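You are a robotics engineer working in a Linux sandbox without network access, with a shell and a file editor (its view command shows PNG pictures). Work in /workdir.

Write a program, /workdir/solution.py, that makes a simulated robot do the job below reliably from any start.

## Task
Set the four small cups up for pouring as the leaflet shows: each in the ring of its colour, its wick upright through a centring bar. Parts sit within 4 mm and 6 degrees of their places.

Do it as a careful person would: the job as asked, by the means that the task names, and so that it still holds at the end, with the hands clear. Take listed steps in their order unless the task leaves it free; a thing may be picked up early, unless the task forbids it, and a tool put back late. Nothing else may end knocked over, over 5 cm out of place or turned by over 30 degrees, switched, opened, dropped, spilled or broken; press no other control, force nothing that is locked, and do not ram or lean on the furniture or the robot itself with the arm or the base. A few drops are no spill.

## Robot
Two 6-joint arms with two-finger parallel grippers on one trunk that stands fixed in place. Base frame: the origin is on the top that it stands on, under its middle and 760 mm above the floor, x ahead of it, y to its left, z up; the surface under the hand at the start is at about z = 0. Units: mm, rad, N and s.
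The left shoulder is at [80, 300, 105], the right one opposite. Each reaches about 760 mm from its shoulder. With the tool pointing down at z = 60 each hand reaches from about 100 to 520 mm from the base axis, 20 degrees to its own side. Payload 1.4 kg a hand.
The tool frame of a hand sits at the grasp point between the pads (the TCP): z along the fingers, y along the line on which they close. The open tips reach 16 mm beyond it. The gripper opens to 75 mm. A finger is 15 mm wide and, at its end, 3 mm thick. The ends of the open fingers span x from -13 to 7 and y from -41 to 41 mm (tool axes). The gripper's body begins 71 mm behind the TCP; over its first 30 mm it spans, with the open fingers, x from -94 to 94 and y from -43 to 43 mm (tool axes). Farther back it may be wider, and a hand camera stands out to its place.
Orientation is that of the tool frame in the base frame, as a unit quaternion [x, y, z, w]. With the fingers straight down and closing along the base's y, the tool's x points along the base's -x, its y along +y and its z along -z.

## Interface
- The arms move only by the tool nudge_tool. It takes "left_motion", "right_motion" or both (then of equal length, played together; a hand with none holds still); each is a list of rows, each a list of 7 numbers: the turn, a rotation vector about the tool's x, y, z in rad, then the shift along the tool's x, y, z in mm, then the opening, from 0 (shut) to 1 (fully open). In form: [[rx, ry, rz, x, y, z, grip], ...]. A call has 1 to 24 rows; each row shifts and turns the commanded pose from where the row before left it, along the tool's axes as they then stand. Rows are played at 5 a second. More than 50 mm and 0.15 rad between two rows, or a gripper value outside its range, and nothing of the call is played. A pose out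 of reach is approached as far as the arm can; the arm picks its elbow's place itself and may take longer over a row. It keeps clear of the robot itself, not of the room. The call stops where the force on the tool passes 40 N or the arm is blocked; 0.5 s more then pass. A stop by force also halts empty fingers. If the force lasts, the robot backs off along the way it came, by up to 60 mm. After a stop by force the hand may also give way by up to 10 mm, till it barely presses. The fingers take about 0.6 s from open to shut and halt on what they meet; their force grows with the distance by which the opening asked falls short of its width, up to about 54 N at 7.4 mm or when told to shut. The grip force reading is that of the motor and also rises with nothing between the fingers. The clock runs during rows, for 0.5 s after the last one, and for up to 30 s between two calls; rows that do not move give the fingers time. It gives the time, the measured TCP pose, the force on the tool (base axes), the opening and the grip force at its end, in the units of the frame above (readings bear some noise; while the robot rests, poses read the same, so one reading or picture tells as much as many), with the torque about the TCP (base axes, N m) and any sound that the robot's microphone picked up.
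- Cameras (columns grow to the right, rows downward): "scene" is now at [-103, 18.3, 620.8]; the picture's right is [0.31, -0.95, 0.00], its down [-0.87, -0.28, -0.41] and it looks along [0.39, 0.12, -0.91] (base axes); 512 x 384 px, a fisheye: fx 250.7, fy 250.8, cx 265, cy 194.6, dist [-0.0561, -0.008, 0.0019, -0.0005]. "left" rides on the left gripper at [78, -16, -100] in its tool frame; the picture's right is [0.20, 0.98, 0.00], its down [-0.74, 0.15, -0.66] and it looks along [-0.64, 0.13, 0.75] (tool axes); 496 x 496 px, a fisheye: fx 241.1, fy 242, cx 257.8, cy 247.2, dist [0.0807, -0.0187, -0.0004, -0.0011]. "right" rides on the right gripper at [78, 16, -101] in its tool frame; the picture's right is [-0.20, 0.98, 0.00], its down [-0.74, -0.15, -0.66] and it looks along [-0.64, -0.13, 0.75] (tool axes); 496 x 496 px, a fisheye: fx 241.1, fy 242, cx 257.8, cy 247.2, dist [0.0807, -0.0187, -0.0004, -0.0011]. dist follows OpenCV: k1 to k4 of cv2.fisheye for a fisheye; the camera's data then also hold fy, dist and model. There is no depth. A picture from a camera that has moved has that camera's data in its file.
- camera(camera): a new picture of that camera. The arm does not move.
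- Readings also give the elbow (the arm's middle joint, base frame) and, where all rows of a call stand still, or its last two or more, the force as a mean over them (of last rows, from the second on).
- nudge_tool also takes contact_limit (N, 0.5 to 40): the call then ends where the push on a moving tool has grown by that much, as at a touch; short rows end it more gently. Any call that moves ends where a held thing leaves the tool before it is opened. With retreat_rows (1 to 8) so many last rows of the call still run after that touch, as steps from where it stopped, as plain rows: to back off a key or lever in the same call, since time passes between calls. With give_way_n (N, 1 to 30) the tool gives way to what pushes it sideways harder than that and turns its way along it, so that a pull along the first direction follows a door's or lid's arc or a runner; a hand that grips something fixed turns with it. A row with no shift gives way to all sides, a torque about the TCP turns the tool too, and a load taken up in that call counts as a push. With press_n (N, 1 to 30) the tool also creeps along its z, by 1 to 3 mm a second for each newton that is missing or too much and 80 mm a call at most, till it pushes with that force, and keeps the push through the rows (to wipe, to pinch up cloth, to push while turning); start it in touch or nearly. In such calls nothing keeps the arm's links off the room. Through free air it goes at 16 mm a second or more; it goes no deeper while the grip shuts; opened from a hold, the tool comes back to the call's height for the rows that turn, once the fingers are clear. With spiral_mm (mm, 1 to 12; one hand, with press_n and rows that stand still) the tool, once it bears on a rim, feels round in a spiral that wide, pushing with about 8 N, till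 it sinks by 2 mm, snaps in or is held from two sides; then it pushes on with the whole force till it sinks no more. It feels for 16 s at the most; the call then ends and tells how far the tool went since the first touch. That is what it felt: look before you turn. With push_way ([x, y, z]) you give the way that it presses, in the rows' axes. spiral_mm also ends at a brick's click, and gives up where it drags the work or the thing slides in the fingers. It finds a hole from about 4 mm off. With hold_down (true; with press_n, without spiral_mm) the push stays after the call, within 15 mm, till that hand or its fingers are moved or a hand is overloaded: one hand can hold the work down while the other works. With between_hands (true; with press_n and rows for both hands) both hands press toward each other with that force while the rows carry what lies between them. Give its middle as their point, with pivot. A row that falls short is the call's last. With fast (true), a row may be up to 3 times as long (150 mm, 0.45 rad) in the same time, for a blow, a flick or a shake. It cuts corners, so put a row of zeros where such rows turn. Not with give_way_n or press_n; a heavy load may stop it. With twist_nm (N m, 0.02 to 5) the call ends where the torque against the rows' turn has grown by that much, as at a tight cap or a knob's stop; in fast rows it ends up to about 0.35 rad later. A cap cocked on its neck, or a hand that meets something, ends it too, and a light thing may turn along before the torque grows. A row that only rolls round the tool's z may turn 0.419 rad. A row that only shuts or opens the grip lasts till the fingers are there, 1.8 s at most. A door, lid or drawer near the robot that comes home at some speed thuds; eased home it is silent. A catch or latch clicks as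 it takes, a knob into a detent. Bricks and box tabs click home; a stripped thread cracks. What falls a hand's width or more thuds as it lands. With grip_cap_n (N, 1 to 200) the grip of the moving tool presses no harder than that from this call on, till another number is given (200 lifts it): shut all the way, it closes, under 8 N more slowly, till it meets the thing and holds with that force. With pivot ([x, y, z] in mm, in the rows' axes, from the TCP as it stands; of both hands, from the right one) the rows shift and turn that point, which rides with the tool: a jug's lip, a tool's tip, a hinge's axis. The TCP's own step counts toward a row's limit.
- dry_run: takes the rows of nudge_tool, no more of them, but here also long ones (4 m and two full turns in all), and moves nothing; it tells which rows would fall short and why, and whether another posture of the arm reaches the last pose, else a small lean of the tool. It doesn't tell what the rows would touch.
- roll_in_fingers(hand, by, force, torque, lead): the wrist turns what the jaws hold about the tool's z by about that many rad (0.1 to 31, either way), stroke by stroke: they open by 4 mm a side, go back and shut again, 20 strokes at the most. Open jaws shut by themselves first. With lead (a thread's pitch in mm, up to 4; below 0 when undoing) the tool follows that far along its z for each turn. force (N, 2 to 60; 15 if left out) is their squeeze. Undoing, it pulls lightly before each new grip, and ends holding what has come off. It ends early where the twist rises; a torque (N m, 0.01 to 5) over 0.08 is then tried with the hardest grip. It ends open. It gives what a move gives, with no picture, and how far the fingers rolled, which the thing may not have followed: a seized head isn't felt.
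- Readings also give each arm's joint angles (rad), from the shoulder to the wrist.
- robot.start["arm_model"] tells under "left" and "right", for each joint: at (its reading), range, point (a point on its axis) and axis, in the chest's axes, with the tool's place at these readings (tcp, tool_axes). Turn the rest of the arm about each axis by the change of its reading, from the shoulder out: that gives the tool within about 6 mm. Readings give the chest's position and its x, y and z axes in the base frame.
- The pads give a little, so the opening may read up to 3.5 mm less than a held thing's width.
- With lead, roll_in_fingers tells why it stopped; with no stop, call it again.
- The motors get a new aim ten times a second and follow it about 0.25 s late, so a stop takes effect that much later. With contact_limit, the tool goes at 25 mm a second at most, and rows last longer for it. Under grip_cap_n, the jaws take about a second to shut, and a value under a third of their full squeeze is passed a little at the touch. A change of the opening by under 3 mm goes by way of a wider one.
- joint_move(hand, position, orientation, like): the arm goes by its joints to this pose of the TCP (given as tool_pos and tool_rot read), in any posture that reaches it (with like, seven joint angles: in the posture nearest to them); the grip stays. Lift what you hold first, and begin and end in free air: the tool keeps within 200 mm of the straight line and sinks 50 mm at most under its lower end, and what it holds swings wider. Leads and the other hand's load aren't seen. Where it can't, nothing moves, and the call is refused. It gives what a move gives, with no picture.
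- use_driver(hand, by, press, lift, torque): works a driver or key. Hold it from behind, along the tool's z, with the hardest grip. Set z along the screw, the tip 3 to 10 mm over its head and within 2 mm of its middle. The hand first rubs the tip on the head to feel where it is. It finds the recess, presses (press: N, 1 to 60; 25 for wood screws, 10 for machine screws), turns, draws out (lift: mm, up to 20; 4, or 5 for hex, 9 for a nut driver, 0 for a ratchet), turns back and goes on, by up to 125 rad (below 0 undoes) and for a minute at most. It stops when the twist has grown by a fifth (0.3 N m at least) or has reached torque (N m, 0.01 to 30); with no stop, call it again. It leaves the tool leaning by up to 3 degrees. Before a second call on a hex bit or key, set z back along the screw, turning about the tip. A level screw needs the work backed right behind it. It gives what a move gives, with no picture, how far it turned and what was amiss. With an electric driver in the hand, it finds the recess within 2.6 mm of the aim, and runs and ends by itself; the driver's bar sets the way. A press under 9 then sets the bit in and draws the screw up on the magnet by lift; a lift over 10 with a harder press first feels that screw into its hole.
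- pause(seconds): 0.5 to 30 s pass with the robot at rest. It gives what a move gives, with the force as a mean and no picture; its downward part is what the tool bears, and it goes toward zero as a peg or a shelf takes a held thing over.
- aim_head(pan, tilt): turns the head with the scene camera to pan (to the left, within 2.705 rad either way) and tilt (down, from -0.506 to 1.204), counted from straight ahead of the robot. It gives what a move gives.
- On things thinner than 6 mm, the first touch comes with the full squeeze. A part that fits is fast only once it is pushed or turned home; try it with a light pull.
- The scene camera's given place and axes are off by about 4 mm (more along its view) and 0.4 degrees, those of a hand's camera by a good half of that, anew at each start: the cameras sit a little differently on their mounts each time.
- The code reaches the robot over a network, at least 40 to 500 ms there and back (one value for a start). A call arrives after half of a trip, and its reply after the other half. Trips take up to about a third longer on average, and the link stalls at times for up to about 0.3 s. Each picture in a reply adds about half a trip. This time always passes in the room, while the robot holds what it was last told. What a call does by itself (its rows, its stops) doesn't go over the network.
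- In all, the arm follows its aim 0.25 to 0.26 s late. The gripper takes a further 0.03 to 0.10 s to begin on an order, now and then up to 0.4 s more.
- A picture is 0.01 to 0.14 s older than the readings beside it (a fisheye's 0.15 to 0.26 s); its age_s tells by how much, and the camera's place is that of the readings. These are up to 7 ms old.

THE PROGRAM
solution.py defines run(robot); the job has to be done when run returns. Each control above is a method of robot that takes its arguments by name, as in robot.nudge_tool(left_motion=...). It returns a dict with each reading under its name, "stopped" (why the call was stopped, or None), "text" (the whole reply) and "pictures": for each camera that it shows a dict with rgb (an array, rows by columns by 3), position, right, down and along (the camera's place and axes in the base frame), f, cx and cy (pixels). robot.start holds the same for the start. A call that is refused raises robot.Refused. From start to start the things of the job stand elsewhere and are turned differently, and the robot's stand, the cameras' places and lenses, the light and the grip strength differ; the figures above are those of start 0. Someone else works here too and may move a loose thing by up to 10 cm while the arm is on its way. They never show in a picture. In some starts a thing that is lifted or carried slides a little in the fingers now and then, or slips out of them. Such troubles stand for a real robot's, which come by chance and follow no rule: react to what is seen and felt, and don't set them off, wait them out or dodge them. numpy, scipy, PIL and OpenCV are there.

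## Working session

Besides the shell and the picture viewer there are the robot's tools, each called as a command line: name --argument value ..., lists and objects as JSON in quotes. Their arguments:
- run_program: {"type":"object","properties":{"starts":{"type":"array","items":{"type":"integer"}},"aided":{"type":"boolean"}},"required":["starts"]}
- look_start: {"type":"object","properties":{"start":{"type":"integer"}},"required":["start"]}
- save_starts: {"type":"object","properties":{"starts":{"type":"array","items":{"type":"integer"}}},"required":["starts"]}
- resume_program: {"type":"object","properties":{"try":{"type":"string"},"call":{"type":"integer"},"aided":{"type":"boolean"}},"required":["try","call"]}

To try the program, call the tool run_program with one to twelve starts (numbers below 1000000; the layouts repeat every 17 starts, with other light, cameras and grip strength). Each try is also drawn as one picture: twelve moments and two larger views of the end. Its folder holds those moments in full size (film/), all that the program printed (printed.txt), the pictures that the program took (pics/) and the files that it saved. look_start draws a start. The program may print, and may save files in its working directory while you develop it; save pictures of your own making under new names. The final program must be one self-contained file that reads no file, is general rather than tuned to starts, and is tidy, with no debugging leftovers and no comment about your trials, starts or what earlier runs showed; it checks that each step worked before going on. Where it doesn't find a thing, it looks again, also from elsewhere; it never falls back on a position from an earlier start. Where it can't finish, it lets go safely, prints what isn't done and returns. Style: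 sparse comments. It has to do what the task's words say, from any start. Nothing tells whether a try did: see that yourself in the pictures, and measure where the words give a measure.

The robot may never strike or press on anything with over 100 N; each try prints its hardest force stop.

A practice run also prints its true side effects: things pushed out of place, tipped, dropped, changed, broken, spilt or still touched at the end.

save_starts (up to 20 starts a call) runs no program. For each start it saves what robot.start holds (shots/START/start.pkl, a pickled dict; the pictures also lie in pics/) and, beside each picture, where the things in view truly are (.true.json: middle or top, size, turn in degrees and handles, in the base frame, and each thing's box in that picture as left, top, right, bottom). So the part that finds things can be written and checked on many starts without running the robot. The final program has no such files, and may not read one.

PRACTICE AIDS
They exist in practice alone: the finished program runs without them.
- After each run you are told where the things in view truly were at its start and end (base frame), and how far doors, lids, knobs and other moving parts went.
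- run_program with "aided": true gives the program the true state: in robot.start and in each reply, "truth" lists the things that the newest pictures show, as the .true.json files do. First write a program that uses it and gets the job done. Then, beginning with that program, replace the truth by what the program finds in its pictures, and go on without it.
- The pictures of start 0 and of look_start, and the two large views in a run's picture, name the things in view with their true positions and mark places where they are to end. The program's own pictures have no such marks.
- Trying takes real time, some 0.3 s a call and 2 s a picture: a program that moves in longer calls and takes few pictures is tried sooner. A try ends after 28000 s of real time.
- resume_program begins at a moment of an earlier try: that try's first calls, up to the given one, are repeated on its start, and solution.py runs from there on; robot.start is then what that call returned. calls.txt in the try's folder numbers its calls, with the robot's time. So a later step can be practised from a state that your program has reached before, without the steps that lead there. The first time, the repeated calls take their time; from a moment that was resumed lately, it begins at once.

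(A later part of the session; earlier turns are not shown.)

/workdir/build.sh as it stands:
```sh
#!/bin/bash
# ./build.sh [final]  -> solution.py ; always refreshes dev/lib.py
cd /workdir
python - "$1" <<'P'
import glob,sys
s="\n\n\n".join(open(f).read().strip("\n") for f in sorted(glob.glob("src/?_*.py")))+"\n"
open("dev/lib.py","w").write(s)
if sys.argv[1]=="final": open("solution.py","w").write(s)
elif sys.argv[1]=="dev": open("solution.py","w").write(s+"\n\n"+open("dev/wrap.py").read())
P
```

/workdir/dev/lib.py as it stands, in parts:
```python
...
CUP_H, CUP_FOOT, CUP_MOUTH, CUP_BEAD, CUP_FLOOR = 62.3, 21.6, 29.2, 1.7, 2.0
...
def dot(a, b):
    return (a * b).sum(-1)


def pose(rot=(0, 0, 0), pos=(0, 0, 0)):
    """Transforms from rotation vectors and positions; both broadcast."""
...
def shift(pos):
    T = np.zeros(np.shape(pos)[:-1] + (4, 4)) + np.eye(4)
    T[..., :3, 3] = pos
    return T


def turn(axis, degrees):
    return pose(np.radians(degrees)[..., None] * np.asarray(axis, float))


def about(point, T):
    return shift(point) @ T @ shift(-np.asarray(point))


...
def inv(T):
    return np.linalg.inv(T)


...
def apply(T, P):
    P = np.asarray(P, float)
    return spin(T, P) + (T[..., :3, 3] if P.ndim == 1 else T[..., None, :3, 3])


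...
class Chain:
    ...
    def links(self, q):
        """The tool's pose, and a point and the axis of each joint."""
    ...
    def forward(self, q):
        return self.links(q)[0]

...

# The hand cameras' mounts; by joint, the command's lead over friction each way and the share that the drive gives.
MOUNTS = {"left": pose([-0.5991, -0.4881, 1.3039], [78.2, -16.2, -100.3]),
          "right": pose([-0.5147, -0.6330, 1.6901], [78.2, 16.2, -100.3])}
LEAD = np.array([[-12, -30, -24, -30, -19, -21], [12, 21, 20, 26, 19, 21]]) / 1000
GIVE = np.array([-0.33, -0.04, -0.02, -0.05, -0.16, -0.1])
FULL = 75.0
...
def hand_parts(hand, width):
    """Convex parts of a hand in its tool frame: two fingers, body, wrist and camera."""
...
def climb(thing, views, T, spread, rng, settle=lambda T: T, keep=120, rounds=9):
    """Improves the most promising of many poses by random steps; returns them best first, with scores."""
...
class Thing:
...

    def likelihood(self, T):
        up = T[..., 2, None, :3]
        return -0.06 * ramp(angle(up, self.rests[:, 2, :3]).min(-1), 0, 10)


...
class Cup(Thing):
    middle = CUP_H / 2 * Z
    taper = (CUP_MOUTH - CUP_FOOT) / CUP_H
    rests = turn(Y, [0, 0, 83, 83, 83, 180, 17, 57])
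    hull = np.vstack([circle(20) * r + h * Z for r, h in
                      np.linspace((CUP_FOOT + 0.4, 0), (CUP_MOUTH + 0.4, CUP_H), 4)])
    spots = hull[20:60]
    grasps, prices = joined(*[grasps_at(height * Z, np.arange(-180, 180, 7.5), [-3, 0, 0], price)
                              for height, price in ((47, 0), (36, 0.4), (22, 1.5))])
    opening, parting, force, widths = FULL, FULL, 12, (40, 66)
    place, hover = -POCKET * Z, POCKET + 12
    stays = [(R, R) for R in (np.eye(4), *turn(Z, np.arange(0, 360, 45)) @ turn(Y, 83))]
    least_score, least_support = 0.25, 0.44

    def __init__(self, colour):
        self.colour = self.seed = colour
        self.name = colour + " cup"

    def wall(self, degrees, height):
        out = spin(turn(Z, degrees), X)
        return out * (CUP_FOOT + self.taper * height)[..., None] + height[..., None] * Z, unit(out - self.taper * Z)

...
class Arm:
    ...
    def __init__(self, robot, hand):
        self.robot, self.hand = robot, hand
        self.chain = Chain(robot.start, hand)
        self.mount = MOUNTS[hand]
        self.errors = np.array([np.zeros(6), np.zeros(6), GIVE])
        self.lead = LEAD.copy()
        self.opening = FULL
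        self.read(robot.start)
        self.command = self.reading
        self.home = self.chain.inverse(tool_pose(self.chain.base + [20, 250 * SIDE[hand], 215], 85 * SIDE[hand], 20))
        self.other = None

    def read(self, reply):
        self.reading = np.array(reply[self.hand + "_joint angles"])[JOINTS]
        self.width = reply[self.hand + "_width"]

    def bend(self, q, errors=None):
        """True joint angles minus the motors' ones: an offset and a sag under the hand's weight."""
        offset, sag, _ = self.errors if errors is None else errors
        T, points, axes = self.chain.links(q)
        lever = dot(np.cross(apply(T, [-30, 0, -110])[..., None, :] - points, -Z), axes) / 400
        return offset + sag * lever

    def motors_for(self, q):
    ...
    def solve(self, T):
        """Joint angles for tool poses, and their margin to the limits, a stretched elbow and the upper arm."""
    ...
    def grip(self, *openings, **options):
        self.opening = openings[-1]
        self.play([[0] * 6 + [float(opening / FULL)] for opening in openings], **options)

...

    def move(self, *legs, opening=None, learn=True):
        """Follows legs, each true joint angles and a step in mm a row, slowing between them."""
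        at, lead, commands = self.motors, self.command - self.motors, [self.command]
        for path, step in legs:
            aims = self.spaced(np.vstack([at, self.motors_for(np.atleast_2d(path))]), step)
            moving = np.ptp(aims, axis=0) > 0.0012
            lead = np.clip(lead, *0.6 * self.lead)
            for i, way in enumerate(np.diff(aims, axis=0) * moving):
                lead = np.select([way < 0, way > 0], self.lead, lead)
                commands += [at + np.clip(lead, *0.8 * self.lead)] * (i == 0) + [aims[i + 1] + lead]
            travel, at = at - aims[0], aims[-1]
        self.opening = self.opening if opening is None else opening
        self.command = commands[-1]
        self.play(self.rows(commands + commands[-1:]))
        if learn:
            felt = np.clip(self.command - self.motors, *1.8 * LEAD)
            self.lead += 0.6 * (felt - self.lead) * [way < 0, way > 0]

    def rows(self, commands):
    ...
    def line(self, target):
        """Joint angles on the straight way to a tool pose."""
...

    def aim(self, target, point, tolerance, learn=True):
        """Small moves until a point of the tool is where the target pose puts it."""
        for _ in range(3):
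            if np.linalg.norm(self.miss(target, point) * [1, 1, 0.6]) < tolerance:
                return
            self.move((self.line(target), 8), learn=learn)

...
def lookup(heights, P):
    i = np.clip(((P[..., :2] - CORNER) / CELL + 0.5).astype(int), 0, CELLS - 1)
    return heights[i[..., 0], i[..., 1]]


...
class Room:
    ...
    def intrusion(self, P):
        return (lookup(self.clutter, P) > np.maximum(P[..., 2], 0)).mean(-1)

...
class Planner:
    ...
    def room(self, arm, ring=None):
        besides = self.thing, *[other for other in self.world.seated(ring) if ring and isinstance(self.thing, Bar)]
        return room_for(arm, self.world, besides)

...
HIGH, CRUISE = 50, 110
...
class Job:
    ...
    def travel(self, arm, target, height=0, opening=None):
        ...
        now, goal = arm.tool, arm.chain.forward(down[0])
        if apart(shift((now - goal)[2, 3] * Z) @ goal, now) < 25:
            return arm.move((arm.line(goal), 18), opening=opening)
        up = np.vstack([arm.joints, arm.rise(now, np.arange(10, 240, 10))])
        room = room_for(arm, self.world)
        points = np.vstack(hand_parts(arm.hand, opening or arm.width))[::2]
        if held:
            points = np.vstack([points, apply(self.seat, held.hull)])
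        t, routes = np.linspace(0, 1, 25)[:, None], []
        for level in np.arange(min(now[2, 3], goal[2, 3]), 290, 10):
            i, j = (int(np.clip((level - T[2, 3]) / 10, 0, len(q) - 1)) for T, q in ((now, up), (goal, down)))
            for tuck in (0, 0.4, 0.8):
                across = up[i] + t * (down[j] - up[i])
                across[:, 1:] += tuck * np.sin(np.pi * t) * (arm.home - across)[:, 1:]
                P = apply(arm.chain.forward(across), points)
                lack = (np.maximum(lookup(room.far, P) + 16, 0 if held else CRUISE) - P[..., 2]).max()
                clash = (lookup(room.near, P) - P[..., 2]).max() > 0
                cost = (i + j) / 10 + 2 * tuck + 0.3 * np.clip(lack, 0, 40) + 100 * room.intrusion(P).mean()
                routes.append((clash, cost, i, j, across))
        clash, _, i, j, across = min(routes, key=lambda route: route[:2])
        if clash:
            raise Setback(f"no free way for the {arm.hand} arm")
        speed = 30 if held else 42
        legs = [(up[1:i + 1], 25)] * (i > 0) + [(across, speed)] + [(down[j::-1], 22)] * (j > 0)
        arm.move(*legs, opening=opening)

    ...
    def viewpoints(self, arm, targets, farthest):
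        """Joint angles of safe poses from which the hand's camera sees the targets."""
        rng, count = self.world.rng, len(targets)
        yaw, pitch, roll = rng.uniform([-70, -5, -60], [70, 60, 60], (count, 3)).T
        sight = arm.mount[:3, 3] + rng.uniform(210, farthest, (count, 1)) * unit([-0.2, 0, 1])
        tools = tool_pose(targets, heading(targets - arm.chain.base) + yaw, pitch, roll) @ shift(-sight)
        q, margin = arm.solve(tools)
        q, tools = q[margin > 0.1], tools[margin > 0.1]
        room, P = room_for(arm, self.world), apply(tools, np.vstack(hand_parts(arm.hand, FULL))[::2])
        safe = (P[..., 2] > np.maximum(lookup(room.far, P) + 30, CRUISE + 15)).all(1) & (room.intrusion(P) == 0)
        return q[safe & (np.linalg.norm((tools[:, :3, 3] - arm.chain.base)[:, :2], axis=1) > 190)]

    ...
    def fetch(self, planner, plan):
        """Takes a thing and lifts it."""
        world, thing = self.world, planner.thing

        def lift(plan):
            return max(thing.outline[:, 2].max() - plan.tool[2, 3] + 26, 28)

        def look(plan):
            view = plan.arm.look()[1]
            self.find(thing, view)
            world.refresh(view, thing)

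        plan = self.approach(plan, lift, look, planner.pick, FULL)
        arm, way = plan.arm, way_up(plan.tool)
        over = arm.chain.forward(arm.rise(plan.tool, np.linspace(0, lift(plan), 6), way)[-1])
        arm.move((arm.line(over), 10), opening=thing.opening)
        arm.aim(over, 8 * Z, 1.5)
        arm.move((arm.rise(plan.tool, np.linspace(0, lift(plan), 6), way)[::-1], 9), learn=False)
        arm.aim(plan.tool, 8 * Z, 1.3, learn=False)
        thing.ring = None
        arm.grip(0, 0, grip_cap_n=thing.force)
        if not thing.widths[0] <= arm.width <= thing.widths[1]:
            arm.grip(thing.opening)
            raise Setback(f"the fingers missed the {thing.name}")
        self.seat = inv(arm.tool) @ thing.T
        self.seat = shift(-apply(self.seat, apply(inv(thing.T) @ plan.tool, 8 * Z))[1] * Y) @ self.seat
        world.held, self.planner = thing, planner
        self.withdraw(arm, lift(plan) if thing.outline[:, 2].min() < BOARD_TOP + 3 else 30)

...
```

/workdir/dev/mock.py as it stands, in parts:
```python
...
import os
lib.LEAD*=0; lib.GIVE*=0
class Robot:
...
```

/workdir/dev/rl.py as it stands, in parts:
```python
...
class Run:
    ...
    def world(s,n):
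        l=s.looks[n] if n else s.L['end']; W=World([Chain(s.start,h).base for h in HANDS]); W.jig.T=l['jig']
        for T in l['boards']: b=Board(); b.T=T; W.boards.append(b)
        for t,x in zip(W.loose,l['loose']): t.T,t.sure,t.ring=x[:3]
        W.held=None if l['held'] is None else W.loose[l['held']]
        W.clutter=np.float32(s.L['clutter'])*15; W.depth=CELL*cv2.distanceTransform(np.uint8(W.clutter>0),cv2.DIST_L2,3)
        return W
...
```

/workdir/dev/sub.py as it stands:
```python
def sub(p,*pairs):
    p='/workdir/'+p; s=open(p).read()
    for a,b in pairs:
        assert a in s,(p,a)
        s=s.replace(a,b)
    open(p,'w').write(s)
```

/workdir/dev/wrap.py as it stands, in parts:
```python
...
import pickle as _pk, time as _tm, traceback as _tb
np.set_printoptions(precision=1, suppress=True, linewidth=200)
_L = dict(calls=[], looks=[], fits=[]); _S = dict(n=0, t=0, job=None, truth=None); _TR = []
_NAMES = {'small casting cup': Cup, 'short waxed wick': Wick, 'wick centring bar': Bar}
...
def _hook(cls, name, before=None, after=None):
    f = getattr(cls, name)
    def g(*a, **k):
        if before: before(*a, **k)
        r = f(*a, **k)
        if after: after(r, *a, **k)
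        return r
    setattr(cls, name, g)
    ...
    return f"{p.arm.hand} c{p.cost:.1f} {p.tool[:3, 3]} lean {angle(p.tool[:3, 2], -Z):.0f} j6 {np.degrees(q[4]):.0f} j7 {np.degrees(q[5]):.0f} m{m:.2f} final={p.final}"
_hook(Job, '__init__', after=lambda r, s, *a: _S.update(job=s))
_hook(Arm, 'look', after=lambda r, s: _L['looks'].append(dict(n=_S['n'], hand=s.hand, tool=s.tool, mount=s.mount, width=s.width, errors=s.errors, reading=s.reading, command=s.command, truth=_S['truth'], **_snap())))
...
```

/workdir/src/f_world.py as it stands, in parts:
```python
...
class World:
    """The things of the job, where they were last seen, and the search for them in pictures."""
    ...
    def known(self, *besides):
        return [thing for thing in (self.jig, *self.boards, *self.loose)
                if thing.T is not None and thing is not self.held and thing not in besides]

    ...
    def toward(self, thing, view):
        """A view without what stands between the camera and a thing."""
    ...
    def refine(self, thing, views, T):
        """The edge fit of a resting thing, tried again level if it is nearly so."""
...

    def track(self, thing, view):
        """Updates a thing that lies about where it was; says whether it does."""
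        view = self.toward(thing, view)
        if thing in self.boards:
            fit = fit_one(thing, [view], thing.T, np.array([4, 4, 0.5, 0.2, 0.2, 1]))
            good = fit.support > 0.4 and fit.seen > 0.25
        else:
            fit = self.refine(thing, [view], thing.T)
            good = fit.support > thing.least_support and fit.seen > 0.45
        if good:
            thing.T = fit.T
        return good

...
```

```bash
cd /workdir/dev; python - <<'E'
from sub import sub
sub('src/b_view.py',
("""# The hand cameras' mounts; by joint, the command's lead over friction each way and the share that the drive gives.""",
"""# The hand cameras' mounts; by joint, the lead that a command needs over friction, bare and under load,
# and the share of that lead by which the drive gives."""),
("""LEAD = np.array([[-12, -30, -24, -30, -19, -21], [12, 21, 20, 26, 19, 21]]) / 1000""",
"""LEAD = np.array([[9, 4, 2, 24, 16, 17], [0, 25, 26, 15, 15, 0]]) / 1000"""))
sub('src/d_arm.py',
("self.lead = LEAD.copy()","self.gains = np.array([-np.ones(6), np.ones(6)])"),
('''    def bend(self, q, errors=None):
        """True joint angles minus the motors' ones: an offset and a sag under the hand's weight."""
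        offset, sag, _ = self.errors if errors is None else errors
        T, points, axes = self.chain.links(q)
        lever = dot(np.cross(apply(T, [-30, 0, -110])[..., None, :] - points, -Z), axes) / 400
        return offset + sag * lever
''','''    def load(self, q):
        T, points, axes = self.chain.links(q)
        return dot(np.cross(apply(T, [-30, 0, -110])[..., None, :] - points, -Z), axes) / 400

    def bend(self, q, errors=None):
        """True joint angles minus the motors' ones: an offset and a sag under the hand's weight."""
        offset, sag, _ = self.errors if errors is None else errors
        return offset + sag * self.load(q)
'''),
("def move(self, *legs, opening=None, learn=True):","def move(self, *legs, opening=None):"),
("""            lead = np.clip(lead, *0.6 * self.lead)
            for i, way in enumerate(np.diff(aims, axis=0) * moving):
                lead = np.select([way < 0, way > 0], self.lead, lead)
                commands += [at + np.clip(lead, *0.8 * self.lead)] * (i == 0) + [aims[i + 1] + lead]
            travel, at = at - aims[0], aims[-1]
""","""            friction = LEAD[0] + LEAD[1] * np.abs(self.load(aims))
            lead = np.clip(lead, *0.6 * self.gains * friction[0])
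            for i, way in enumerate(np.diff(aims, axis=0) * moving):
                lead = np.select([way < 0, way > 0], self.gains * friction[i + 1], lead)
                commands += [at + np.clip(lead, *0.8 * self.gains * friction[0])] * (i == 0) + [aims[i + 1] + lead]
            at = aims[-1]
"""),
("""        if learn:
            felt = np.clip(self.command - self.motors, *1.8 * LEAD)
            self.lead += 0.6 * (felt - self.lead) * [way < 0, way > 0]
""","""        felt = np.clip((self.command - self.motors) / friction[-1], -1.9, 1.9)
        self.gains += 0.55 * (felt - self.gains) * [way < 0, way > 0]
"""),
("def aim(self, target, point, tolerance, learn=True):","def aim(self, target, point, tolerance):"),
("self.move((self.line(target), 8), learn=learn)","self.move((self.line(target), 8))"))
s=open('/workdir/src/h_job.py').read().replace(", learn=False","");open('/workdir/src/h_job.py','w').write(s)
sub('src/h_job.py',
("""        t, routes = np.linspace(0, 1, 25)[:, None], []
        for level in np.arange(min(now[2, 3], goal[2, 3]), 290, 10):
            i, j = (int(np.clip((level - T[2, 3]) / 10, 0, len(q) - 1)) for T, q in ((now, up), (goal, down)))
            for tuck in (0, 0.4, 0.8):
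                across = up[i] + t * (down[j] - up[i])
                across[:, 1:] += tuck * np.sin(np.pi * t) * (arm.home - across)[:, 1:]
                P = apply(arm.chain.forward(across), points)
                lack = (np.maximum(lookup(room.far, P) + 16, 0 if held else CRUISE) - P[..., 2]).max()
                clash = (lookup(room.near, P) - P[..., 2]).max() > 0
                cost = (i + j) / 10 + 2 * tuck + 0.3 * np.clip(lack, 0, 40) + 100 * room.intrusion(P).mean()
                routes.append((clash, cost, i, j, across))
        clash, _, i, j, across = min(routes, key=lambda route: route[:2])
""","""        t, levels = np.linspace(0, 1, 25)[:, None], np.arange(min(now[2, 3], goal[2, 3], 280), 290, 10)

        def route(level, tuck, bow):
            i, j = (int(np.clip((level - T[2, 3]) / 10, 0, len(q) - 1)) for T, q in ((now, up), (goal, down)))
            across = up[i] + t * (down[j] - up[i])
            across += np.sin(np.pi * t) * (tuck * (arm.home - across) * (np.arange(6) > 0) + bow)
            T = arm.chain.forward(across)
            P = apply(T, points)
            lack = (np.maximum(lookup(room.far, P) + 16, 0 if held else CRUISE) - P[..., 2]).max()
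            clash = (lookup(room.near, P) - P[..., 2]).max() > 0 or arm.solve(T[2:-2])[1].min() < -0.06
            detour = (i + j) / 10 + 2 * tuck + 3 * np.linalg.norm(bow)
            return clash, detour + 0.3 * np.clip(lack, 0, 60) + 100 * room.intrusion(P).mean(), i, j, across

        routes = [route(level, tuck, np.zeros(6)) for level in levels for tuck in (0, 0.4, 0.8)]
        if all(clash or cost > 12 for clash, cost, *_ in routes):
            rng = self.world.rng
            routes += [route(rng.choice(levels), rng.random(), bow) for bow in rng.normal(size=(150, 6)) * 0.35]
        clash, _, i, j, across = min(routes, key=lambda route: route[:2])
"""),
("""        return q[safe & (np.linalg.norm((tools[:, :3, 3] - arm.chain.base)[:, :2], axis=1) > 190)]""",
"""        safe &= np.linalg.norm(P[..., :2], axis=-1).min(1) > 85
        return q[safe & (np.linalg.norm((tools[:, :3, 3] - arm.chain.base)[:, :2], axis=1) > 190)]"""),
("""        arm.grip(0, 0, grip_cap_n=thing.force)
""","""        arm.grip(*[thing.closed(plan.tool)] * 4, grip_cap_n=thing.force)
"""))
sub('src/c_things.py',
("""    def likelihood(self, T):""",'''    def closed(self, tool):
        return 0

    def likelihood(self, T):'''),
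("FULL, FULL, 12, (40, 66)","FULL, FULL, 3, (30, 66)"),
("""    def wall(self, degrees, height):""",'''    def closed(self, tool):
        """An opening a little under the cup's width where the fingers meet it, since the cup is soft."""
        height = min(apply(inv(self.T) @ tool, hand_parts("left", 0)[0][:30])[:, 2].max() + 8, CUP_H)
        return 2 * (CUP_FOOT + self.taper * height) - 6

    def wall(self, degrees, height):'''))
E
python - <<'E'
import sys; sys.path.insert(0,'/workdir/dev')
from lib import *
print(hand_parts('left',0)[0][:40])
E
```

```text
[[ -3.           0.          16.        ]
 [ -3.           3.          16.        ]
 [  2.           0.          16.        ]
 [  2.           3.          16.        ]
 [  7.           0.          16.        ]
 [  7.           3.          16.        ]
 [ -8.           0.          11.        ]
 [ -8.           3.66666667  11.        ]
 [ -0.5          0.          11.        ]
 [ -0.5          3.66666667  11.        ]
 [  7.           0.          11.        ]
 [  7.           3.66666667  11.        ]
 [-13.           0.           6.        ]
 [-13.           4.33333333   6.        ]
 [ -6.33333333   0.           6.        ]
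 [ -6.33333333   4.33333333   6.        ]
 [  0.33333333   0.           6.        ]
 [  0.33333333   4.33333333   6.        ]
 [  7.           0.           6.        ]
 [  7.           4.33333333   6.        ]
 [-17.85714286   0.           0.        ]
 [-17.85714286   5.13333333   0.        ]
 [ -9.57142857   0.           0.        ]
 [ -9.57142857   5.13333333   0.        ]
 [ -1.28571429   0.           0.        ]
 [ -1.28571429   5.13333333   0.        ]
 [  7.           0.           0.        ]
 [  7.           5.13333333   0.        ]
 [-23.52380952   0.          -7.        ]
 [-23.52380952   6.06666667  -7.        ]
 [-15.89285714   0.          -7.        ]
 [-15.89285714   6.06666667  -7.        ]
 [ -8.26190476   0.          -7.        ]
 [ -8.26190476   6.06666667  -7.        ]
 [ -0.63095238   0.          -7.        ]
 [ -0.63095238   6.06666667  -7.        ]
 [  7.           0.          -7.        ]
 [  7.           6.06666667  -7.        ]
 [-29.19047619   0.         -14.        ]
 [-29.19047619   7.         -14.        ]]
```

```bash
cd /workdir/dev; python - <<'E'
from sub import sub
sub('src/c_things.py',
("""        height = min(apply(inv(self.T) @ tool, hand_parts("left", 0)[0][:30])[:, 2].max() + 8, CUP_H)
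        return 2 * (CUP_FOOT + self.taper * height) - 6
""","""        pad = hand_parts("left", 0)[0]
        P = apply(inv(self.T) @ tool, pad[pad[:, 1] == 0])
        P = P[(P[:, 2] > 0) & (P[:, 2] < CUP_H + 3)]
        return 2 * np.sqrt(((CUP_FOOT + self.taper * P[:, 2]) ** 2 - dot(P[:, :2], P[:, :2])).max()) - 6
"""))
sub('src/f_world.py',
('''    def track(self, thing, view):
        """Updates a thing that lies about where it was; says whether it does."""
''','''    def nudged(self, thing, view, T):
        """The best coarse pose of a thing that lies as at T, up to a finger's width away."""
        x = self.rng.normal(size=(1500, 6)) * [7, 7, 2, 0.5, 0.5, 3]
        tries = about(apply(T, thing.middle), pose(np.radians(x[:, 3:]), x[:, :3])) @ T
        return climb(thing, [view], tries, np.array([2, 2, 0.5, 1, 1, 2]), self.rng, keep=10, rounds=5)[0][0]

    def track(self, thing, view):
        """Updates a thing that lies about where it was; says whether it does."""
'''),
("""            fit = self.refine(thing, [view], thing.T)
""","""            fit = max((self.refine(thing, [view], T) for T in (thing.T, self.nudged(thing, view, thing.T))),
                      key=lambda fit: fit.support)
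"""))
s=open('wrap.py').read()
s=s.replace("_hook(Job, '__init__'","""_search = World.search
def _cheat(s, t, view, near, radius):
    if isinstance(t, Cup) or not _S['truth']: return _search(s, t, view, near, radius)
    for x in sorted([x for x in _S['truth'] if _NAMES.get(x['name']) is type(t)], key=lambda x: np.linalg.norm(x['centre'] - near)):
        c = np.array(x['centre'], float)
        if np.linalg.norm(c - view.eye) > 420 or any(o.sure and type(o) is type(t) and np.linalg.norm(o.centre - c) < 14 for o in s.known(t)): continue
        Ts = [shift(c) @ turn(Z, x['yaw']) @ turn(a, x['tilt']) @ shift(-t.middle) for a in ((X, -X, Y, -Y) if x['tilt'] > 2 else (X,))]
        t.T = Ts[0]; v = s.toward(t, view)
        f = max([s.refine(t, [v], s.nudged(t, v, T)) for T in Ts], key=lambda f: f.support)
        t.T, t.sure = (f.T if np.linalg.norm(apply(f.T, t.middle) - c) < 14 else Ts[0]), True
        return True
    return False
if CHEAT: World.search = _cheat
_hook(Job, '__init__'""").replace("np.set_printoptions","CHEAT = True\nnp.set_printoptions",1)
open('wrap.py','w').write(s)
E
cd ..; ./build.sh dev; cd dev; sed -i 's/^lib.LEAD\*=0; lib.GIVE\*=0/lib.LEAD*=1e-4; lib.GIVE*=0/' mock.py; time python mock.py 1 5 2>&1 | tail -32
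```

```text
 pink c->pi tilt  0 c 0.2 l [421. 269.  55.] r362 lean8 j6 91 j7 5 m0.48 => FINAL c0.1 l [224. -82.  54.] r416 lean8 j6 89 j7 -4 m0.37
 blue c->bl tilt  0 c 0.3 l [267. 253.  55.] r212 lean15 j6 89 j7 -2 m0.37 => FINAL c0.2 l [318. -76.  53.] r456 lean15 j6 90 j7 -0 m0.49
 green ->gr tilt  0 c 0.1 l [400. 148.  56.] r372 lean0 j6 90 j7 -5 m0.28 => FINAL c0.1 l [217.  11.  54.] r329 lean0 j6 90 j7 5 m0.38
 orange->or tilt  0 c 0.1 l [210. 142.  56.] r217 lean0 j6 90 j7 1 m0.46 => FINAL c0.1 l [311.  18.  54.] r378 lean0 j6 90 j7 -7 m0.28
 wick  ->gr tilt  0 c 0.4 r [ 221. -348.   90.] r168 lean5 j6 90 j7 -1 m0.27 => FINAL c0.4 r [219.  10.  90.] r349 lean5 j6 90 j7 -1 m0.32
 wick  ->or tilt  0 c 0.5 r [ 341. -348.   90.] r285 lean10 j6 91 j7 5 m0.47 => FINAL c0.4 r [313.  16.  90.] r405 lean10 j6 90 j7 2 m0.33
 wick  ->pi tilt  0 c 0.5 r [ 281. -348.   90.] r226 lean5 j6 90 j7 2 m0.39 => FINAL c0.4 r [226. -84.  90.] r273 lean5 j6 90 j7 3 m0.39
 wick  ->bl tilt  0 c 0.5 r [ 401. -348.   90.] r345 lean5 j6 91 j7 6 m0.32 => FINAL c0.5 r [320. -78.  90.] r342 lean5 j6 91 j7 6 m0.33
 bar   ->gr tilt  0 c 1.9 l [ 125. -189.   20.] r494 lean35 j6 81 j7 -13 m1.11 => FINAL c0.7 l [219.   1.  85.] r339 lean35 j6 74 j7 -24 m0.90
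 bar   ->or tilt  0 c 0.5 r [ 281. -239.   28.] r229 lean10 j6 81 j7 -66 m0.62 => FINAL c0.2 r [312.  26.  85.] r412 lean10 j6 84 j7 -40 m0.29
 bar   ->pi tilt  0 c 0.2 r [ 399. -381.   28.] r348 lean0 j6 90 j7 -16 m0.44 => FINAL c0.2 r [225. -73.  84.] r280 lean0 j6 90 j7 -35 m0.33
 bar   ->bl tilt  0 c 0.4 r [ 496. -343.   19.] r438 lean5 j6 87 j7 -43 m0.36 => FINAL c0.2 r [318. -67.  85.] r348 lean5 j6 86 j7 -48 m0.32
all cups, wicks and bars are in place
sim 439s calls 172 pics 72 cpu 17
== 5
missing pink cup
 viewpoints left 270 [1.33 0.92 0.72 0.43 1.39 3.53]
 viewpoints right 472 [1.56 1.61 1.64 0.97 1.67 3.68]
 pink c->pi tilt  0 c 0.1 r [ 297. -120.   56.] r298 lean0 j6 90 j7 6 m0.41 => FINAL c0.1 r [182.  53.  54.] r374 lean0 j6 90 j7 -5 m0.28
 blue c->bl tilt  0 c 0.1 l [271. 271.  56.] r213 lean0 j6 90 j7 -6 m0.46 => FINAL c0.1 l [274.  62.  54.] r321 lean0 j6 90 j7 4 m0.39
 green ->gr tilt  0 c 0.1 l [379. 432.  56.] r346 lean0 j6 90 j7 7 m0.34 => FINAL c0.1 l [178. 153.  54.] r189 lean0 j6 90 j7 -5 m0.37
 orange->or tilt  0 c 0.2 l [353. 356.  55.] r299 lean8 j6 91 j7 4 m0.56 => FINAL c0.2 l [271. 156.  54.] r256 lean7 j6 89 j7 -8 m0.58
 wick  ->gr tilt  0 c 0.7 r [ 225. -218.   90.] r184 lean20 j6 89 j7 -4 m0.18 => FINAL c0.5 r [179. 149.  90.] r465 lean20 j6 89 j7 -2 m0.47
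 wick  ->or tilt  0 c 0.8 r [ 284. -215.   90.] r240 lean25 j6 93 j7 6 m0.61 => FINAL c0.6 r [273. 152.  90.] r500 lean25 j6 91 j7 3 m0.54
 wick  ->pi tilt  0 c 0.5 r [ 346. -211.   90.] r299 lean10 j6 90 j7 2 m0.47 => FINAL c0.4 r [183.  57.  90.] r377 lean10 j6 89 j7 -6 m0.39
 wick  ->bl tilt  0 c 0.5 r [ 405. -208.   90.] r357 lean15 j6 90 j7 -0 m0.53 => FINAL c0.5 r [277.  60.  90.] r420 lean15 j6 89 j7 -3 m0.44
 bar   ->gr tilt  0 c 0.3 l [ 177. -122.   28.] r438 lean5 j6 87 j7 -36 m0.32 => FINAL c0.1 l [180. 139.  85.] r201 lean5 j6 87 j7 -30 m0.38
 bar   ->or tilt  0 c 0.6 r [441. -72.  29.] r444 lean25 j6 95 j7 12 m0.89 => FINAL c0.3 r [273. 162.  86.] r509 lean25 j6 78 j7 -26 m0.44
 bar   ->pi tilt  0 c 0.2 r [ 304. -168.   28.] r278 lean10 j6 93 j7 16 m0.72 => FINAL c0.1 r [182.  67.  85.] r387 lean10 j6 87 j7 -19 m0.38
 bar   ->bl tilt  0 c 0.6 r [ 478. -228.   20.] r424 lean15 j6 75 j7 -77 m0.44 => FINAL c0.2 r [276.  69.  86.] r428 lean15 j6 82 j7 -32 m0.39
all cups, wicks and bars are in place
sim 441s calls 172 pics 72 cpu 17
real	0m34.631s
user	0m32.749s
sys	0m2.061s
```

run_program --starts '[1,5,8,12,0,4]' --aided true

```text
start 1: the program ran to its end; ended at 388 s after 199 calls; force stops 0; side effects: none; picture: runs/009_start1/film.png
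truly, at the start (base frame, mm): pouring jig middle [269.0, -35.0, 14.0], turned -86.0 degrees; small casting cup middle [212.0, 140.0, 40.0], turned -133.0 degrees; short waxed wick middle [220.0, -348.0, 52.0], turned -90.0 degrees; wick centring bar middle [126.0, -182.0, 6.0], turned 84.0 degrees; small casting cup middle [270.0, 252.0, 40.0], turned -50.0 degrees; short waxed wick middle [280.0, -348.0, 52.0], turned -90.0 degrees; wick centring bar middle [280.0, -250.0, 15.0], turned -95.0 degrees; small casting cup middle [403.0, 147.0, 40.0], turned 24.0 degrees; short waxed wick middle [340.0, -348.0, 52.0], turned -90.0 degrees; wick centring bar middle [487.0, -350.0, 6.0], turned 40.0 degrees; small casting cup middle [424.0, 269.0, 40.0], turned 34.0 degrees; short waxed wick middle [400.0, -348.0, 52.0], turned -90.0 degrees; wick centring bar middle [387.0, -382.0, 15.0], turned 4.0 degrees; wick bar board middle [310.0, -290.0, 5.0], turned -90.0 degrees; craft stick middle [382.0, 415.0, 1.0], turned -66.0 degrees; casting cup board middle [307.0, 186.0, 5.0], turned -91.0 degrees
truly, at the end (base frame, mm): pouring jig middle [269.0, -35.0, 14.0], turned -86.0 degrees; small casting cup middle [210.0, 137.0, 40.0], turned -133.0 degrees; wick centring bar middle [126.0, -182.0, 6.0], turned 84.0 degrees; small casting cup middle [268.0, 253.0, 40.0], turned -52.0 degrees; wick centring bar middle [280.0, -250.0, 15.0], turned -95.0 degrees; small casting cup middle [218.0, 8.0, 41.0], turned -9.0 degrees; wick centring bar middle [487.0, -350.0, 6.0], turned 40.0 degrees; small casting cup middle [420.0, 269.0, 40.0], turned 29.0 degrees; wick centring bar middle [387.0, -382.0, 15.0], turned 4.0 degrees; sponge middle [25.0, -680.0, 16.0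]; kitchen scale tare button middle [-36.0, 725.0, 19.0], slid to -0.0 (shut 0.0, open 2.0); craft stick middle [270.0, 435.0, 1.0], turned -92.0 degrees; craft stick middle [282.0, 424.0, 1.0], turned -91.0 degrees; craft stick middle [297.0, 441.0, 1.0], turned -90.0 degrees; kitchen scale middle [50.0, 780.0, 9.0], turned -90.0 degrees; craft stick middle [312.0, 419.0, 1.0], turned -88.0 degrees
truly, parts that move: kitchen scale tare button slides from 0 (shut) to 2 (open) mm: -0 at the start, -0 to -0 on the way, -0 at the end
the left arm stopped: stopped in row 4 (left hand): the held thing left the tool; the commanded pose is now the measured one
the left arm stopped: stopped in row 4 (left hand): the held thing left the tool; the commanded pose is now the measured one
the left arm stopped: stopped in row 4 (left hand): the held thing left the tool; the commanded pose is now the measured one
the left arm stopped: stopped in row 4 (left hand): the held thing left the tool; the commanded pose is now the measured one
the left arm stopped: stopped in row 4 (left hand): the held thing left the tool; the commanded pose is now the measured one
the left arm stopped: stopped in row 4 (left hand): the held thing left the tool; the commanded pose is now the measured one
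the left arm stopped: stopped in row 4 (left hand): the held thing left the tool; the commanded pose is now the measured one
the left arm stopped: stopped in row 4 (left hand): the held thing left the tool; the commanded pose is now the measured one
the left arm stopped: stopped in row 1 (left hand): the held thing left the tool; the commanded pose is now the measured one
the left arm stopped: stopped in row 4 (left hand): the held thing left the tool; the commanded pose is now the measured one
the left arm stopped: stopped in row 4 (left hand): the held thing left the tool; the commanded pose is now the measured one
the left arm stopped: stopped in row 4 (left hand): the held thing left the tool; the commanded pose is now the measured one
the left arm stopped: stopped in row 4 (left hand): the held thing left the tool; the commanded pose is now the measured one
not in place: orange cup, blue cup, pink cup, wick, wick, wick, wick, bar, bar, bar, bar

start 5: the program ran to its end; ended at 367 s after 179 calls; force stops 0; side effects: wicking cup pink is still touched; picture: runs/009_start5/film.png
truly, at the start (base frame, mm): pouring jig middle [228.0, 105.0, 14.0], turned -88.0 degrees; small casting cup middle [356.0, 357.0, 40.0], turned -93.0 degrees; short waxed wick middle [226.0, -218.0, 52.0], turned -87.0 degrees; wick centring bar middle [181.0, -112.0, 15.0], turned 67.0 degrees; small casting cup middle [274.0, 270.0, 40.0], turned -120.0 degrees; short waxed wick middle [286.0, -215.0, 52.0], turned -87.0 degrees; wick centring bar middle [294.0, -170.0, 15.0], turned 11.0 degrees; short waxed wick middle [345.0, -211.0, 52.0], turned -87.0 degrees; wick centring bar middle [477.0, -238.0, 6.0], turned -93.0 degrees; small casting cup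 middle [382.0, 434.0, 40.0], turned 7.0 degrees; short waxed wick middle [405.0, -208.0, 52.0], turned -87.0 degrees; wick centring bar middle [433.0, -75.0, 15.0], turned -161.0 degrees; casting cup board middle [320.0, 347.0, 5.0], turned -90.0 degrees; steel wax pitcher middle [413.0, -426.0, 48.0], turned 60.0 degrees; left hot plate heat dial middle [523.0, -395.0, 43.0], turned to 210.0 degrees (shut 210.0, open 0.0); wick bar board middle [312.0, -155.0, 5.0], turned -87.0 degrees
truly, at the end (base frame, mm): pouring jig middle [228.0, 105.0, 14.0], turned -88.0 degrees; small casting cup middle [356.0, 357.0, 40.0], turned -92.0 degrees; wick centring bar middle [181.0, -112.0, 15.0], turned 67.0 degrees; small casting cup middle [271.0, 271.0, 40.0], turned -118.0 degrees; wick centring bar middle [294.0, -170.0, 15.0], turned 11.0 degrees; small casting cup middle [169.0, 369.0, 36.0], turned -146.0 degrees; wick centring bar middle [477.0, -238.0, 6.0], turned -93.0 degrees; small casting cup middle [383.0, 433.0, 40.0], turned 8.0 degrees; wick centring bar middle [433.0, -75.0, 15.0], turned -161.0 degrees; casting cup board middle [320.0, 347.0, 5.0], turned -90.0 degrees; craft stick middle [382.0, 565.0, 1.0], turned -66.0 degrees; craft stick middle [312.0, 569.0, 1.0], turned -88.0 degrees; craft stick middle [337.0, 597.0, 1.0], turned -81.0 degrees; craft stick middle [282.0, 574.0, 1.0], turned -91.0 degrees; craft stick middle [297.0, 591.0, 1.0], turned -90.0 degrees; sponge middle [25.0, -530.0, 16.0]
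truly, parts that move: left hot plate heat dial turns from 210 (shut) to 0 (open) degrees: 210 at the start, 210 to 210 on the way, 210 at the end
the left arm stopped: stopped in row 4 (left hand): the held thing left the tool; the commanded pose is now the measured one
the left arm stopped: stopped in row 4 (left hand): the held thing left the tool; the commanded pose is now the measured one
the left arm stopped: stopped in row 4 (left hand): the held thing left the tool; the commanded pose is now the measured one
the left arm stopped: stopped in row 4 (left hand): the held thing left the tool; the commanded pose is now the measured one
the left arm stopped: stopped in row 4 (left hand): the held thing left the tool; the commanded pose is now the measured one
the left arm stopped: stopped in row 4 (left hand): the held thing left the tool; the commanded pose is now the measured one
the left arm stopped: stopped in row 4 (left hand): the held thing left the tool; the commanded pose is now the measured one
the left arm stopped: stopped in row 4 (left hand): the held thing left the tool; the commanded pose is now the measured one
the left arm stopped: stopped in row 4 (left hand): the held thing left the tool; the commanded pose is now the measured one
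the left arm stopped: stopped in row 4 (left hand): the held thing left the tool; the commanded pose is now the measured one
the left arm stopped: stopped in row 4 (left hand): the held thing left the tool; the commanded pose is now the measured one
the left arm stopped: stopped in row 4 (left hand): the held thing left the tool; the commanded pose is now the measured one
the left arm stopped: stopped in row 3 (left hand): the held thing left the tool; the commanded pose is now the measured one
the left arm stopped: stopped in row 2 (left hand): the held thing left the tool; the commanded pose is now the measured one
not in place: orange cup, blue cup, green cup, pink cup, wick, wick, wick, wick, bar, bar, bar, bar

start 8: the program ran to its end; ended at 230 s after 96 calls; force stops 0; side effects: wicking cup blue is still touched; picture: runs/009_start8/film.png
truly, at the start (base frame, mm): pouring jig middle [249.0, 105.0, 14.0], turned -75.0 degrees; small casting cup middle [301.0, 317.0, 40.0], turned 163.0 degrees; short waxed wick middle [223.0, -241.0, 52.0], turned -85.0 degrees; wick centring bar middle [187.0, -174.0, 15.0], turned 82.0 degrees; small casting cup middle [174.0, 447.0, 40.0], turned 11.0 degrees; short waxed wick middle [282.0, -235.0, 52.0], turned -85.0 degrees; wick centring bar middle [308.0, -92.0, 15.0], turned -22.0 degrees; small casting cup middle [403.0, 349.0, 40.0], turned -13.0 degrees; short waxed wick middle [342.0, -230.0, 52.0], turned -85.0 degrees; wick centring bar middle [347.0, -153.0, 15.0], turned -158.0 degrees; small casting cup middle [408.0, 443.0, 40.0], turned -150.0 degrees; short waxed wick middle [402.0, -224.0, 52.0], turned -85.0 degrees; wick centring bar middle [468.0, -269.0, 6.0],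 turned 46.0 degrees; steel wax pitcher middle [413.0, -426.0, 48.0], turned 60.0 degrees; casting cup board middle [292.0, 382.0, 5.0], turned -91.0 degrees; wick bar board middle [307.0, -175.0, 5.0], turned -85.0 degrees
truly, at the end (base frame, mm): pouring jig middle [249.0, 105.0, 14.0], turned -75.0 degrees; small casting cup middle [301.0, 317.0, 40.0], turned 163.0 degrees; wick centring bar middle [187.0, -174.0, 15.0], turned 82.0 degrees; small casting cup middle [172.0, 446.0, 40.0], turned 11.0 degrees; wick centring bar middle [308.0, -92.0, 15.0], turned -22.0 degrees; small casting cup middle [403.0, 349.0, 40.0], turned -13.0 degrees; wick centring bar middle [347.0, -153.0, 15.0], turned -158.0 degrees; small casting cup middle [410.0, 444.0, 40.0], turned -150.0 degrees; wick centring bar middle [468.0, -269.0, 6.0], turned 46.0 degrees; casting cup board middle [292.0, 382.0, 5.0], turned -91.0 degrees; craft stick middle [282.0, 574.0, 1.0], turned -91.0 degrees; craft stick middle [270.0, 585.0, 1.0], turned -92.0 degrees; craft stick middle [312.0, 569.0, 1.0], turned -88.0 degrees; sponge middle [25.0, -530.0, 16.0]; craft stick middle [297.0, 591.0, 1.0], turned -90.0 degrees; craft stick middle [337.0, 597.0, 1.0], turned -81.0 degrees
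truly, parts that move: left hot plate heat dial turns from 210 (shut) to 0 (open) degrees: 210 at the start, 210 to 210 on the way, 210 at the end; kitchen scale tare button slides from 0 (shut) to 2 (open) mm: -0 at the start, -0 to -0 on the way, -0 at the end
the left arm stopped: stopped in row 4 (left hand): the held thing left the tool; the commanded pose is now the measured one
the left arm stopped: stopped in row 1 (left hand): the held thing left the tool; the commanded pose is now the measured one
the left arm stopped: stopped in row 4 (left hand): the held thing left the tool; the commanded pose is now the measured one
the left arm stopped: stopped in row 4 (left hand): the held thing left the tool; the commanded pose is now the measured one
the left arm stopped: stopped in row 4 (left hand): the held thing left the tool; the commanded pose is now the measured one
the left arm stopped: stopped in row 2 (left hand): the held thing left the tool; the commanded pose is now the measured one
not in place: orange cup, blue cup, green cup, pink cup, wick, wick, wick, wick, bar, bar, bar, bar

start 12: the program ran to its end; ended at 236 s after 97 calls; force stops 0; side effects: wicking cup pink is still touched; picture: runs/009_start12/film.png
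truly, at the start (base frame, mm): pouring jig middle [238.0, 94.0, 14.0], turned -77.0 degrees; small casting cup middle [235.0, 299.0, 40.0], turned -63.0 degrees; short waxed wick middle [220.0, -198.0, 52.0], turned -90.0 degrees; wick centring bar middle [190.0, -135.0, 15.0], turned 64.0 degrees; small casting cup middle [211.0, 462.0, 36.0], turned -65.0 degrees; short waxed wick middle [280.0, -198.0, 52.0], turned -90.0 degrees; wick centring bar middle [421.0, -68.0, 15.0], turned -66.0 degrees; small casting cup middle [403.0, 279.0, 40.0], turned 174.0 degrees; short waxed wick middle [340.0, -198.0, 52.0], turned -90.0 degrees; wick centring bar middle [505.0, -139.0, 6.0], turned -168.0 degrees; small casting cup middle [384.0, 388.0, 40.0], turned 28.0 degrees; short waxed wick middle [400.0, -198.0, 52.0], turned -90.0 degrees; wick centring bar middle [482.0, -240.0, 6.0], turned -58.0 degrees; steel wax pitcher middle [413.0, -426.0, 48.0], turned 60.0 degrees; casting cup board middle [311.0, 344.0, 5.0], turned -90.0 degrees; left hot plate heat dial middle [523.0, -395.0, 43.0], turned to 210.0 degrees (shut 210.0, open 0.0)
truly, at the end (base frame, mm): pouring jig middle [238.0, 94.0, 14.0], turned -77.0 degrees; small casting cup middle [235.0, 299.0, 40.0], turned -63.0 degrees; short waxed wick middle [220.0, -198.0, 52.0], turned -90.0 degrees; wick centring bar middle [190.0, -135.0, 15.0], turned 64.0 degrees; small casting cup middle [211.0, 462.0, 36.0], turned -65.0 degrees; short waxed wick middle [280.0, -198.0, 52.0], turned -90.0 degrees; wick centring bar middle [421.0, -68.0, 15.0], turned -66.0 degrees; small casting cup middle [403.0, 279.0, 40.0], turned 174.0 degrees; short waxed wick middle [340.0, -198.0, 52.0], turned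 -90.0 degrees; wick centring bar middle [505.0, -139.0, 6.0], turned -168.0 degrees; small casting cup middle [209.0, 28.0, 47.0], turned -39.0 degrees; short waxed wick middle [400.0, -198.0, 52.0], turned -90.0 degrees; wick centring bar middle [482.0, -240.0, 6.0], turned -58.0 degrees; wick bar board middle [310.0, -140.0, 5.0], turned -90.0 degrees; casting cup board middle [311.0, 344.0, 5.0], turned -90.0 degrees; craft stick middle [382.0, 565.0, 1.0], turned -66.0 degrees
truly, parts that move: left hot plate heat dial turns from 210 (shut) to 0 (open) degrees: 210 at the start, 210 to 210 on the way, 210 at the end; kitchen scale tare button slides from 0 (shut) to 2 (open) mm: -0 at the start, -0 to -0 on the way, -0 at the end
the right arm stopped: stopped in row 4 (right hand): the held thing left the tool; the commanded pose is now the measured one
the right arm stopped: stopped in row 4 (right hand): the held thing left the tool; the commanded pose is now the measured one
the right arm stopped: stopped in row 2 (right hand): the held thing left the tool; the commanded pose is now the measured one
not in place: orange cup, blue cup, green cup, pink cup, wick, wick, wick, wick, bar, bar, bar, bar

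start 0: the program ran to its end; ended at 183 s after 75 calls; force stops 0; side effects: wicking cup pink is still touched; picture: runs/009_start0/film.png
truly, at the start (base frame, mm): pouring jig middle [256.0, 93.0, 14.0], turned -91.0 degrees; small casting cup middle [201.0, 283.0, 40.0], turned 160.0 degrees; short waxed wick middle [220.0, -198.0, 52.0], turned -90.0 degrees; wick centring bar middle [197.0, -121.0, 15.0], turned -139.0 degrees; small casting cup middle [207.0, 380.0, 40.0], turned 94.0 degrees; short waxed wick middle [280.0, -198.0, 52.0], turned -90.0 degrees; wick centring bar middle [340.0, -70.0, 15.0], turned -179.0 degrees; small casting cup middle [322.0, 265.0, 40.0], turned -161.0 degrees; short waxed wick middle [340.0, -198.0, 52.0], turned -90.0 degrees; wick centring bar middle [421.0, 75.0, 6.0], turned 63.0 degrees; small casting cup middle [477.0, 359.0, 35.0], turned -140.0 degrees; short waxed wick middle [400.0, -198.0, 52.0], turned -90.0 degrees; wick centring bar middle [420.0, -135.0, 15.0], turned 58.0 degrees; steel wax pitcher middle [413.0, -426.0, 48.0], turned 60.0 degrees; casting cup board middle [309.0, 345.0, 5.0], turned -96.0 degrees; left hot plate heat dial middle [523.0, -395.0, 43.0], turned to 210.0 degrees (shut 210.0, open 0.0)
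truly, at the end (base frame, mm): pouring jig middle [256.0, 93.0, 14.0], turned -91.0 degrees; small casting cup middle [201.0, 283.0, 40.0], turned 160.0 degrees; wick centring bar middle [197.0, -121.0, 15.0], turned -139.0 degrees; small casting cup middle [207.0, 380.0, 40.0], turned 94.0 degrees; wick centring bar middle [340.0, -70.0, 15.0], turned -179.0 degrees; small casting cup middle [322.0, 265.0, 40.0], turned -161.0 degrees; wick centring bar middle [421.0, 75.0, 6.0], turned 63.0 degrees; small casting cup middle [476.0, 366.0, 35.0], turned -135.0 degrees; wick centring bar middle [420.0, -135.0, 15.0], turned 58.0 degrees; casting cup board middle [309.0, 345.0, 5.0], turned -96.0 degrees; sponge middle [25.0, -530.0, 16.0]; wicking leaflet middle [603.0, 155.0, 133.0], turned -90.0 degrees; candle snuffer middle [58.0, -670.0, 15.0], turned 174.0 degrees; steel wax pitcher middle [527.0, 606.0, 48.0], turned 10.0 degrees; wax cube middle [750.0, 382.0, 17.0], turned -80.0 degrees; wax cube middle [753.0, 429.0, 17.0], turned -82.0 degrees
truly, parts that move: left hot plate heat dial turns from 210 (shut) to 0 (open) degrees: 210 at the start, 210 to 210 on the way, 210 at the end; kitchen scale tare button slides from 0 (shut) to 2 (open) mm: -0 at the start, -0 to -0 on the way, -0 at the end
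the left arm stopped: stopped in row 4 (left hand): the held thing left the tool; the commanded pose is now the measured one
the left arm stopped: stopped in row 4 (left hand): the held thing left the tool; the commanded pose is now the measured one
the left arm stopped: stopped in row 4 (left hand): the held thing left the tool; the commanded pose is now the measured one
the left arm stopped: stopped in row 4 (left hand): the held thing left the tool; the commanded pose is now the measured one
not in place: orange cup, blue cup, green cup, pink cup, wick, wick, wick, wick, bar, bar, bar, bar

start 4: the program ran to its end; ended at 89 s after 32 calls; force stops 0; side effects: none; picture: runs/009_start4/film.png
truly, at the start (base frame, mm): pouring jig middle [241.0, -212.0, 14.0], turned -87.0 degrees; small casting cup middle [212.0, 12.0, 40.0], turned 38.0 degrees; short waxed wick middle [220.0, -498.0, 52.0], turned -90.0 degrees; wick centring bar middle [68.0, -514.0, 6.0], turned -56.0 degrees; small casting cup middle [244.0, 146.0, 40.0], turned 76.0 degrees; short waxed wick middle [280.0, -498.0, 52.0], turned -90.0 degrees; wick centring bar middle [174.0, -461.0, 13.0], turned 4.0 degrees; small casting cup middle [459.0, 78.0, 36.0], turned 29.0 degrees; short waxed wick middle [340.0, -498.0, 52.0], turned -90.0 degrees; wick centring bar middle [323.0, -554.0, 8.0], turned -7.0 degrees; small casting cup middle [407.0, 234.0, 26.0], turned -4.0 degrees; wick centring bar middle [494.0, -504.0, 6.0], turned -55.0 degrees; craft stick middle [382.0, 265.0, 1.0], turned -66.0 degrees; craft stick middle [337.0, 297.0, 1.0], turned -81.0 degrees; craft stick middle [312.0, 269.0, 1.0], turned -88.0 degrees; craft stick middle [297.0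, 291.0, 1.0], turned -90.0 degrees
truly, at the end (base frame, mm): pouring jig middle [241.0, -212.0, 14.0], turned -87.0 degrees; small casting cup middle [212.0, 12.0, 40.0], turned 38.0 degrees; short waxed wick middle [220.0, -498.0, 52.0], turned -90.0 degrees; wick centring bar middle [68.0, -514.0, 6.0], turned -56.0 degrees; small casting cup middle [244.0, 146.0, 40.0], turned 76.0 degrees; short waxed wick middle [280.0, -498.0, 52.0], turned -90.0 degrees; wick centring bar middle [174.0, -461.0, 13.0], turned 4.0 degrees; small casting cup middle [459.0, 78.0, 36.0], turned 29.0 degrees; short waxed wick middle [340.0, -498.0, 52.0], turned -90.0 degrees; wick centring bar middle [323.0, -554.0, 8.0], turned -7.0 degrees; small casting cup middle [407.0, 234.0, 26.0], turned -4.0 degrees; short waxed wick middle [400.0, -498.0, 52.0], turned -90.0 degrees; wick centring bar middle [494.0, -504.0, 6.0], turned -55.0 degrees; casting cup board middle [310.0, 70.0, 5.0], turned -90.0 degrees; wick bar board middle [310.0, -440.0, 5.0], turned -90.0 degrees; sponge middle [25.0, -830.0, 16.0]
truly, parts that move: kitchen scale tare button slides from 0 (shut) to 2 (open) mm: -0 at the start, -0 to -0 on the way, -0 at the end
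the left hand's camera does not find the jig
not in place: orange cup, blue cup, green cup, pink cup, wick, wick, wick, wick, bar, bar, bar, bar
```

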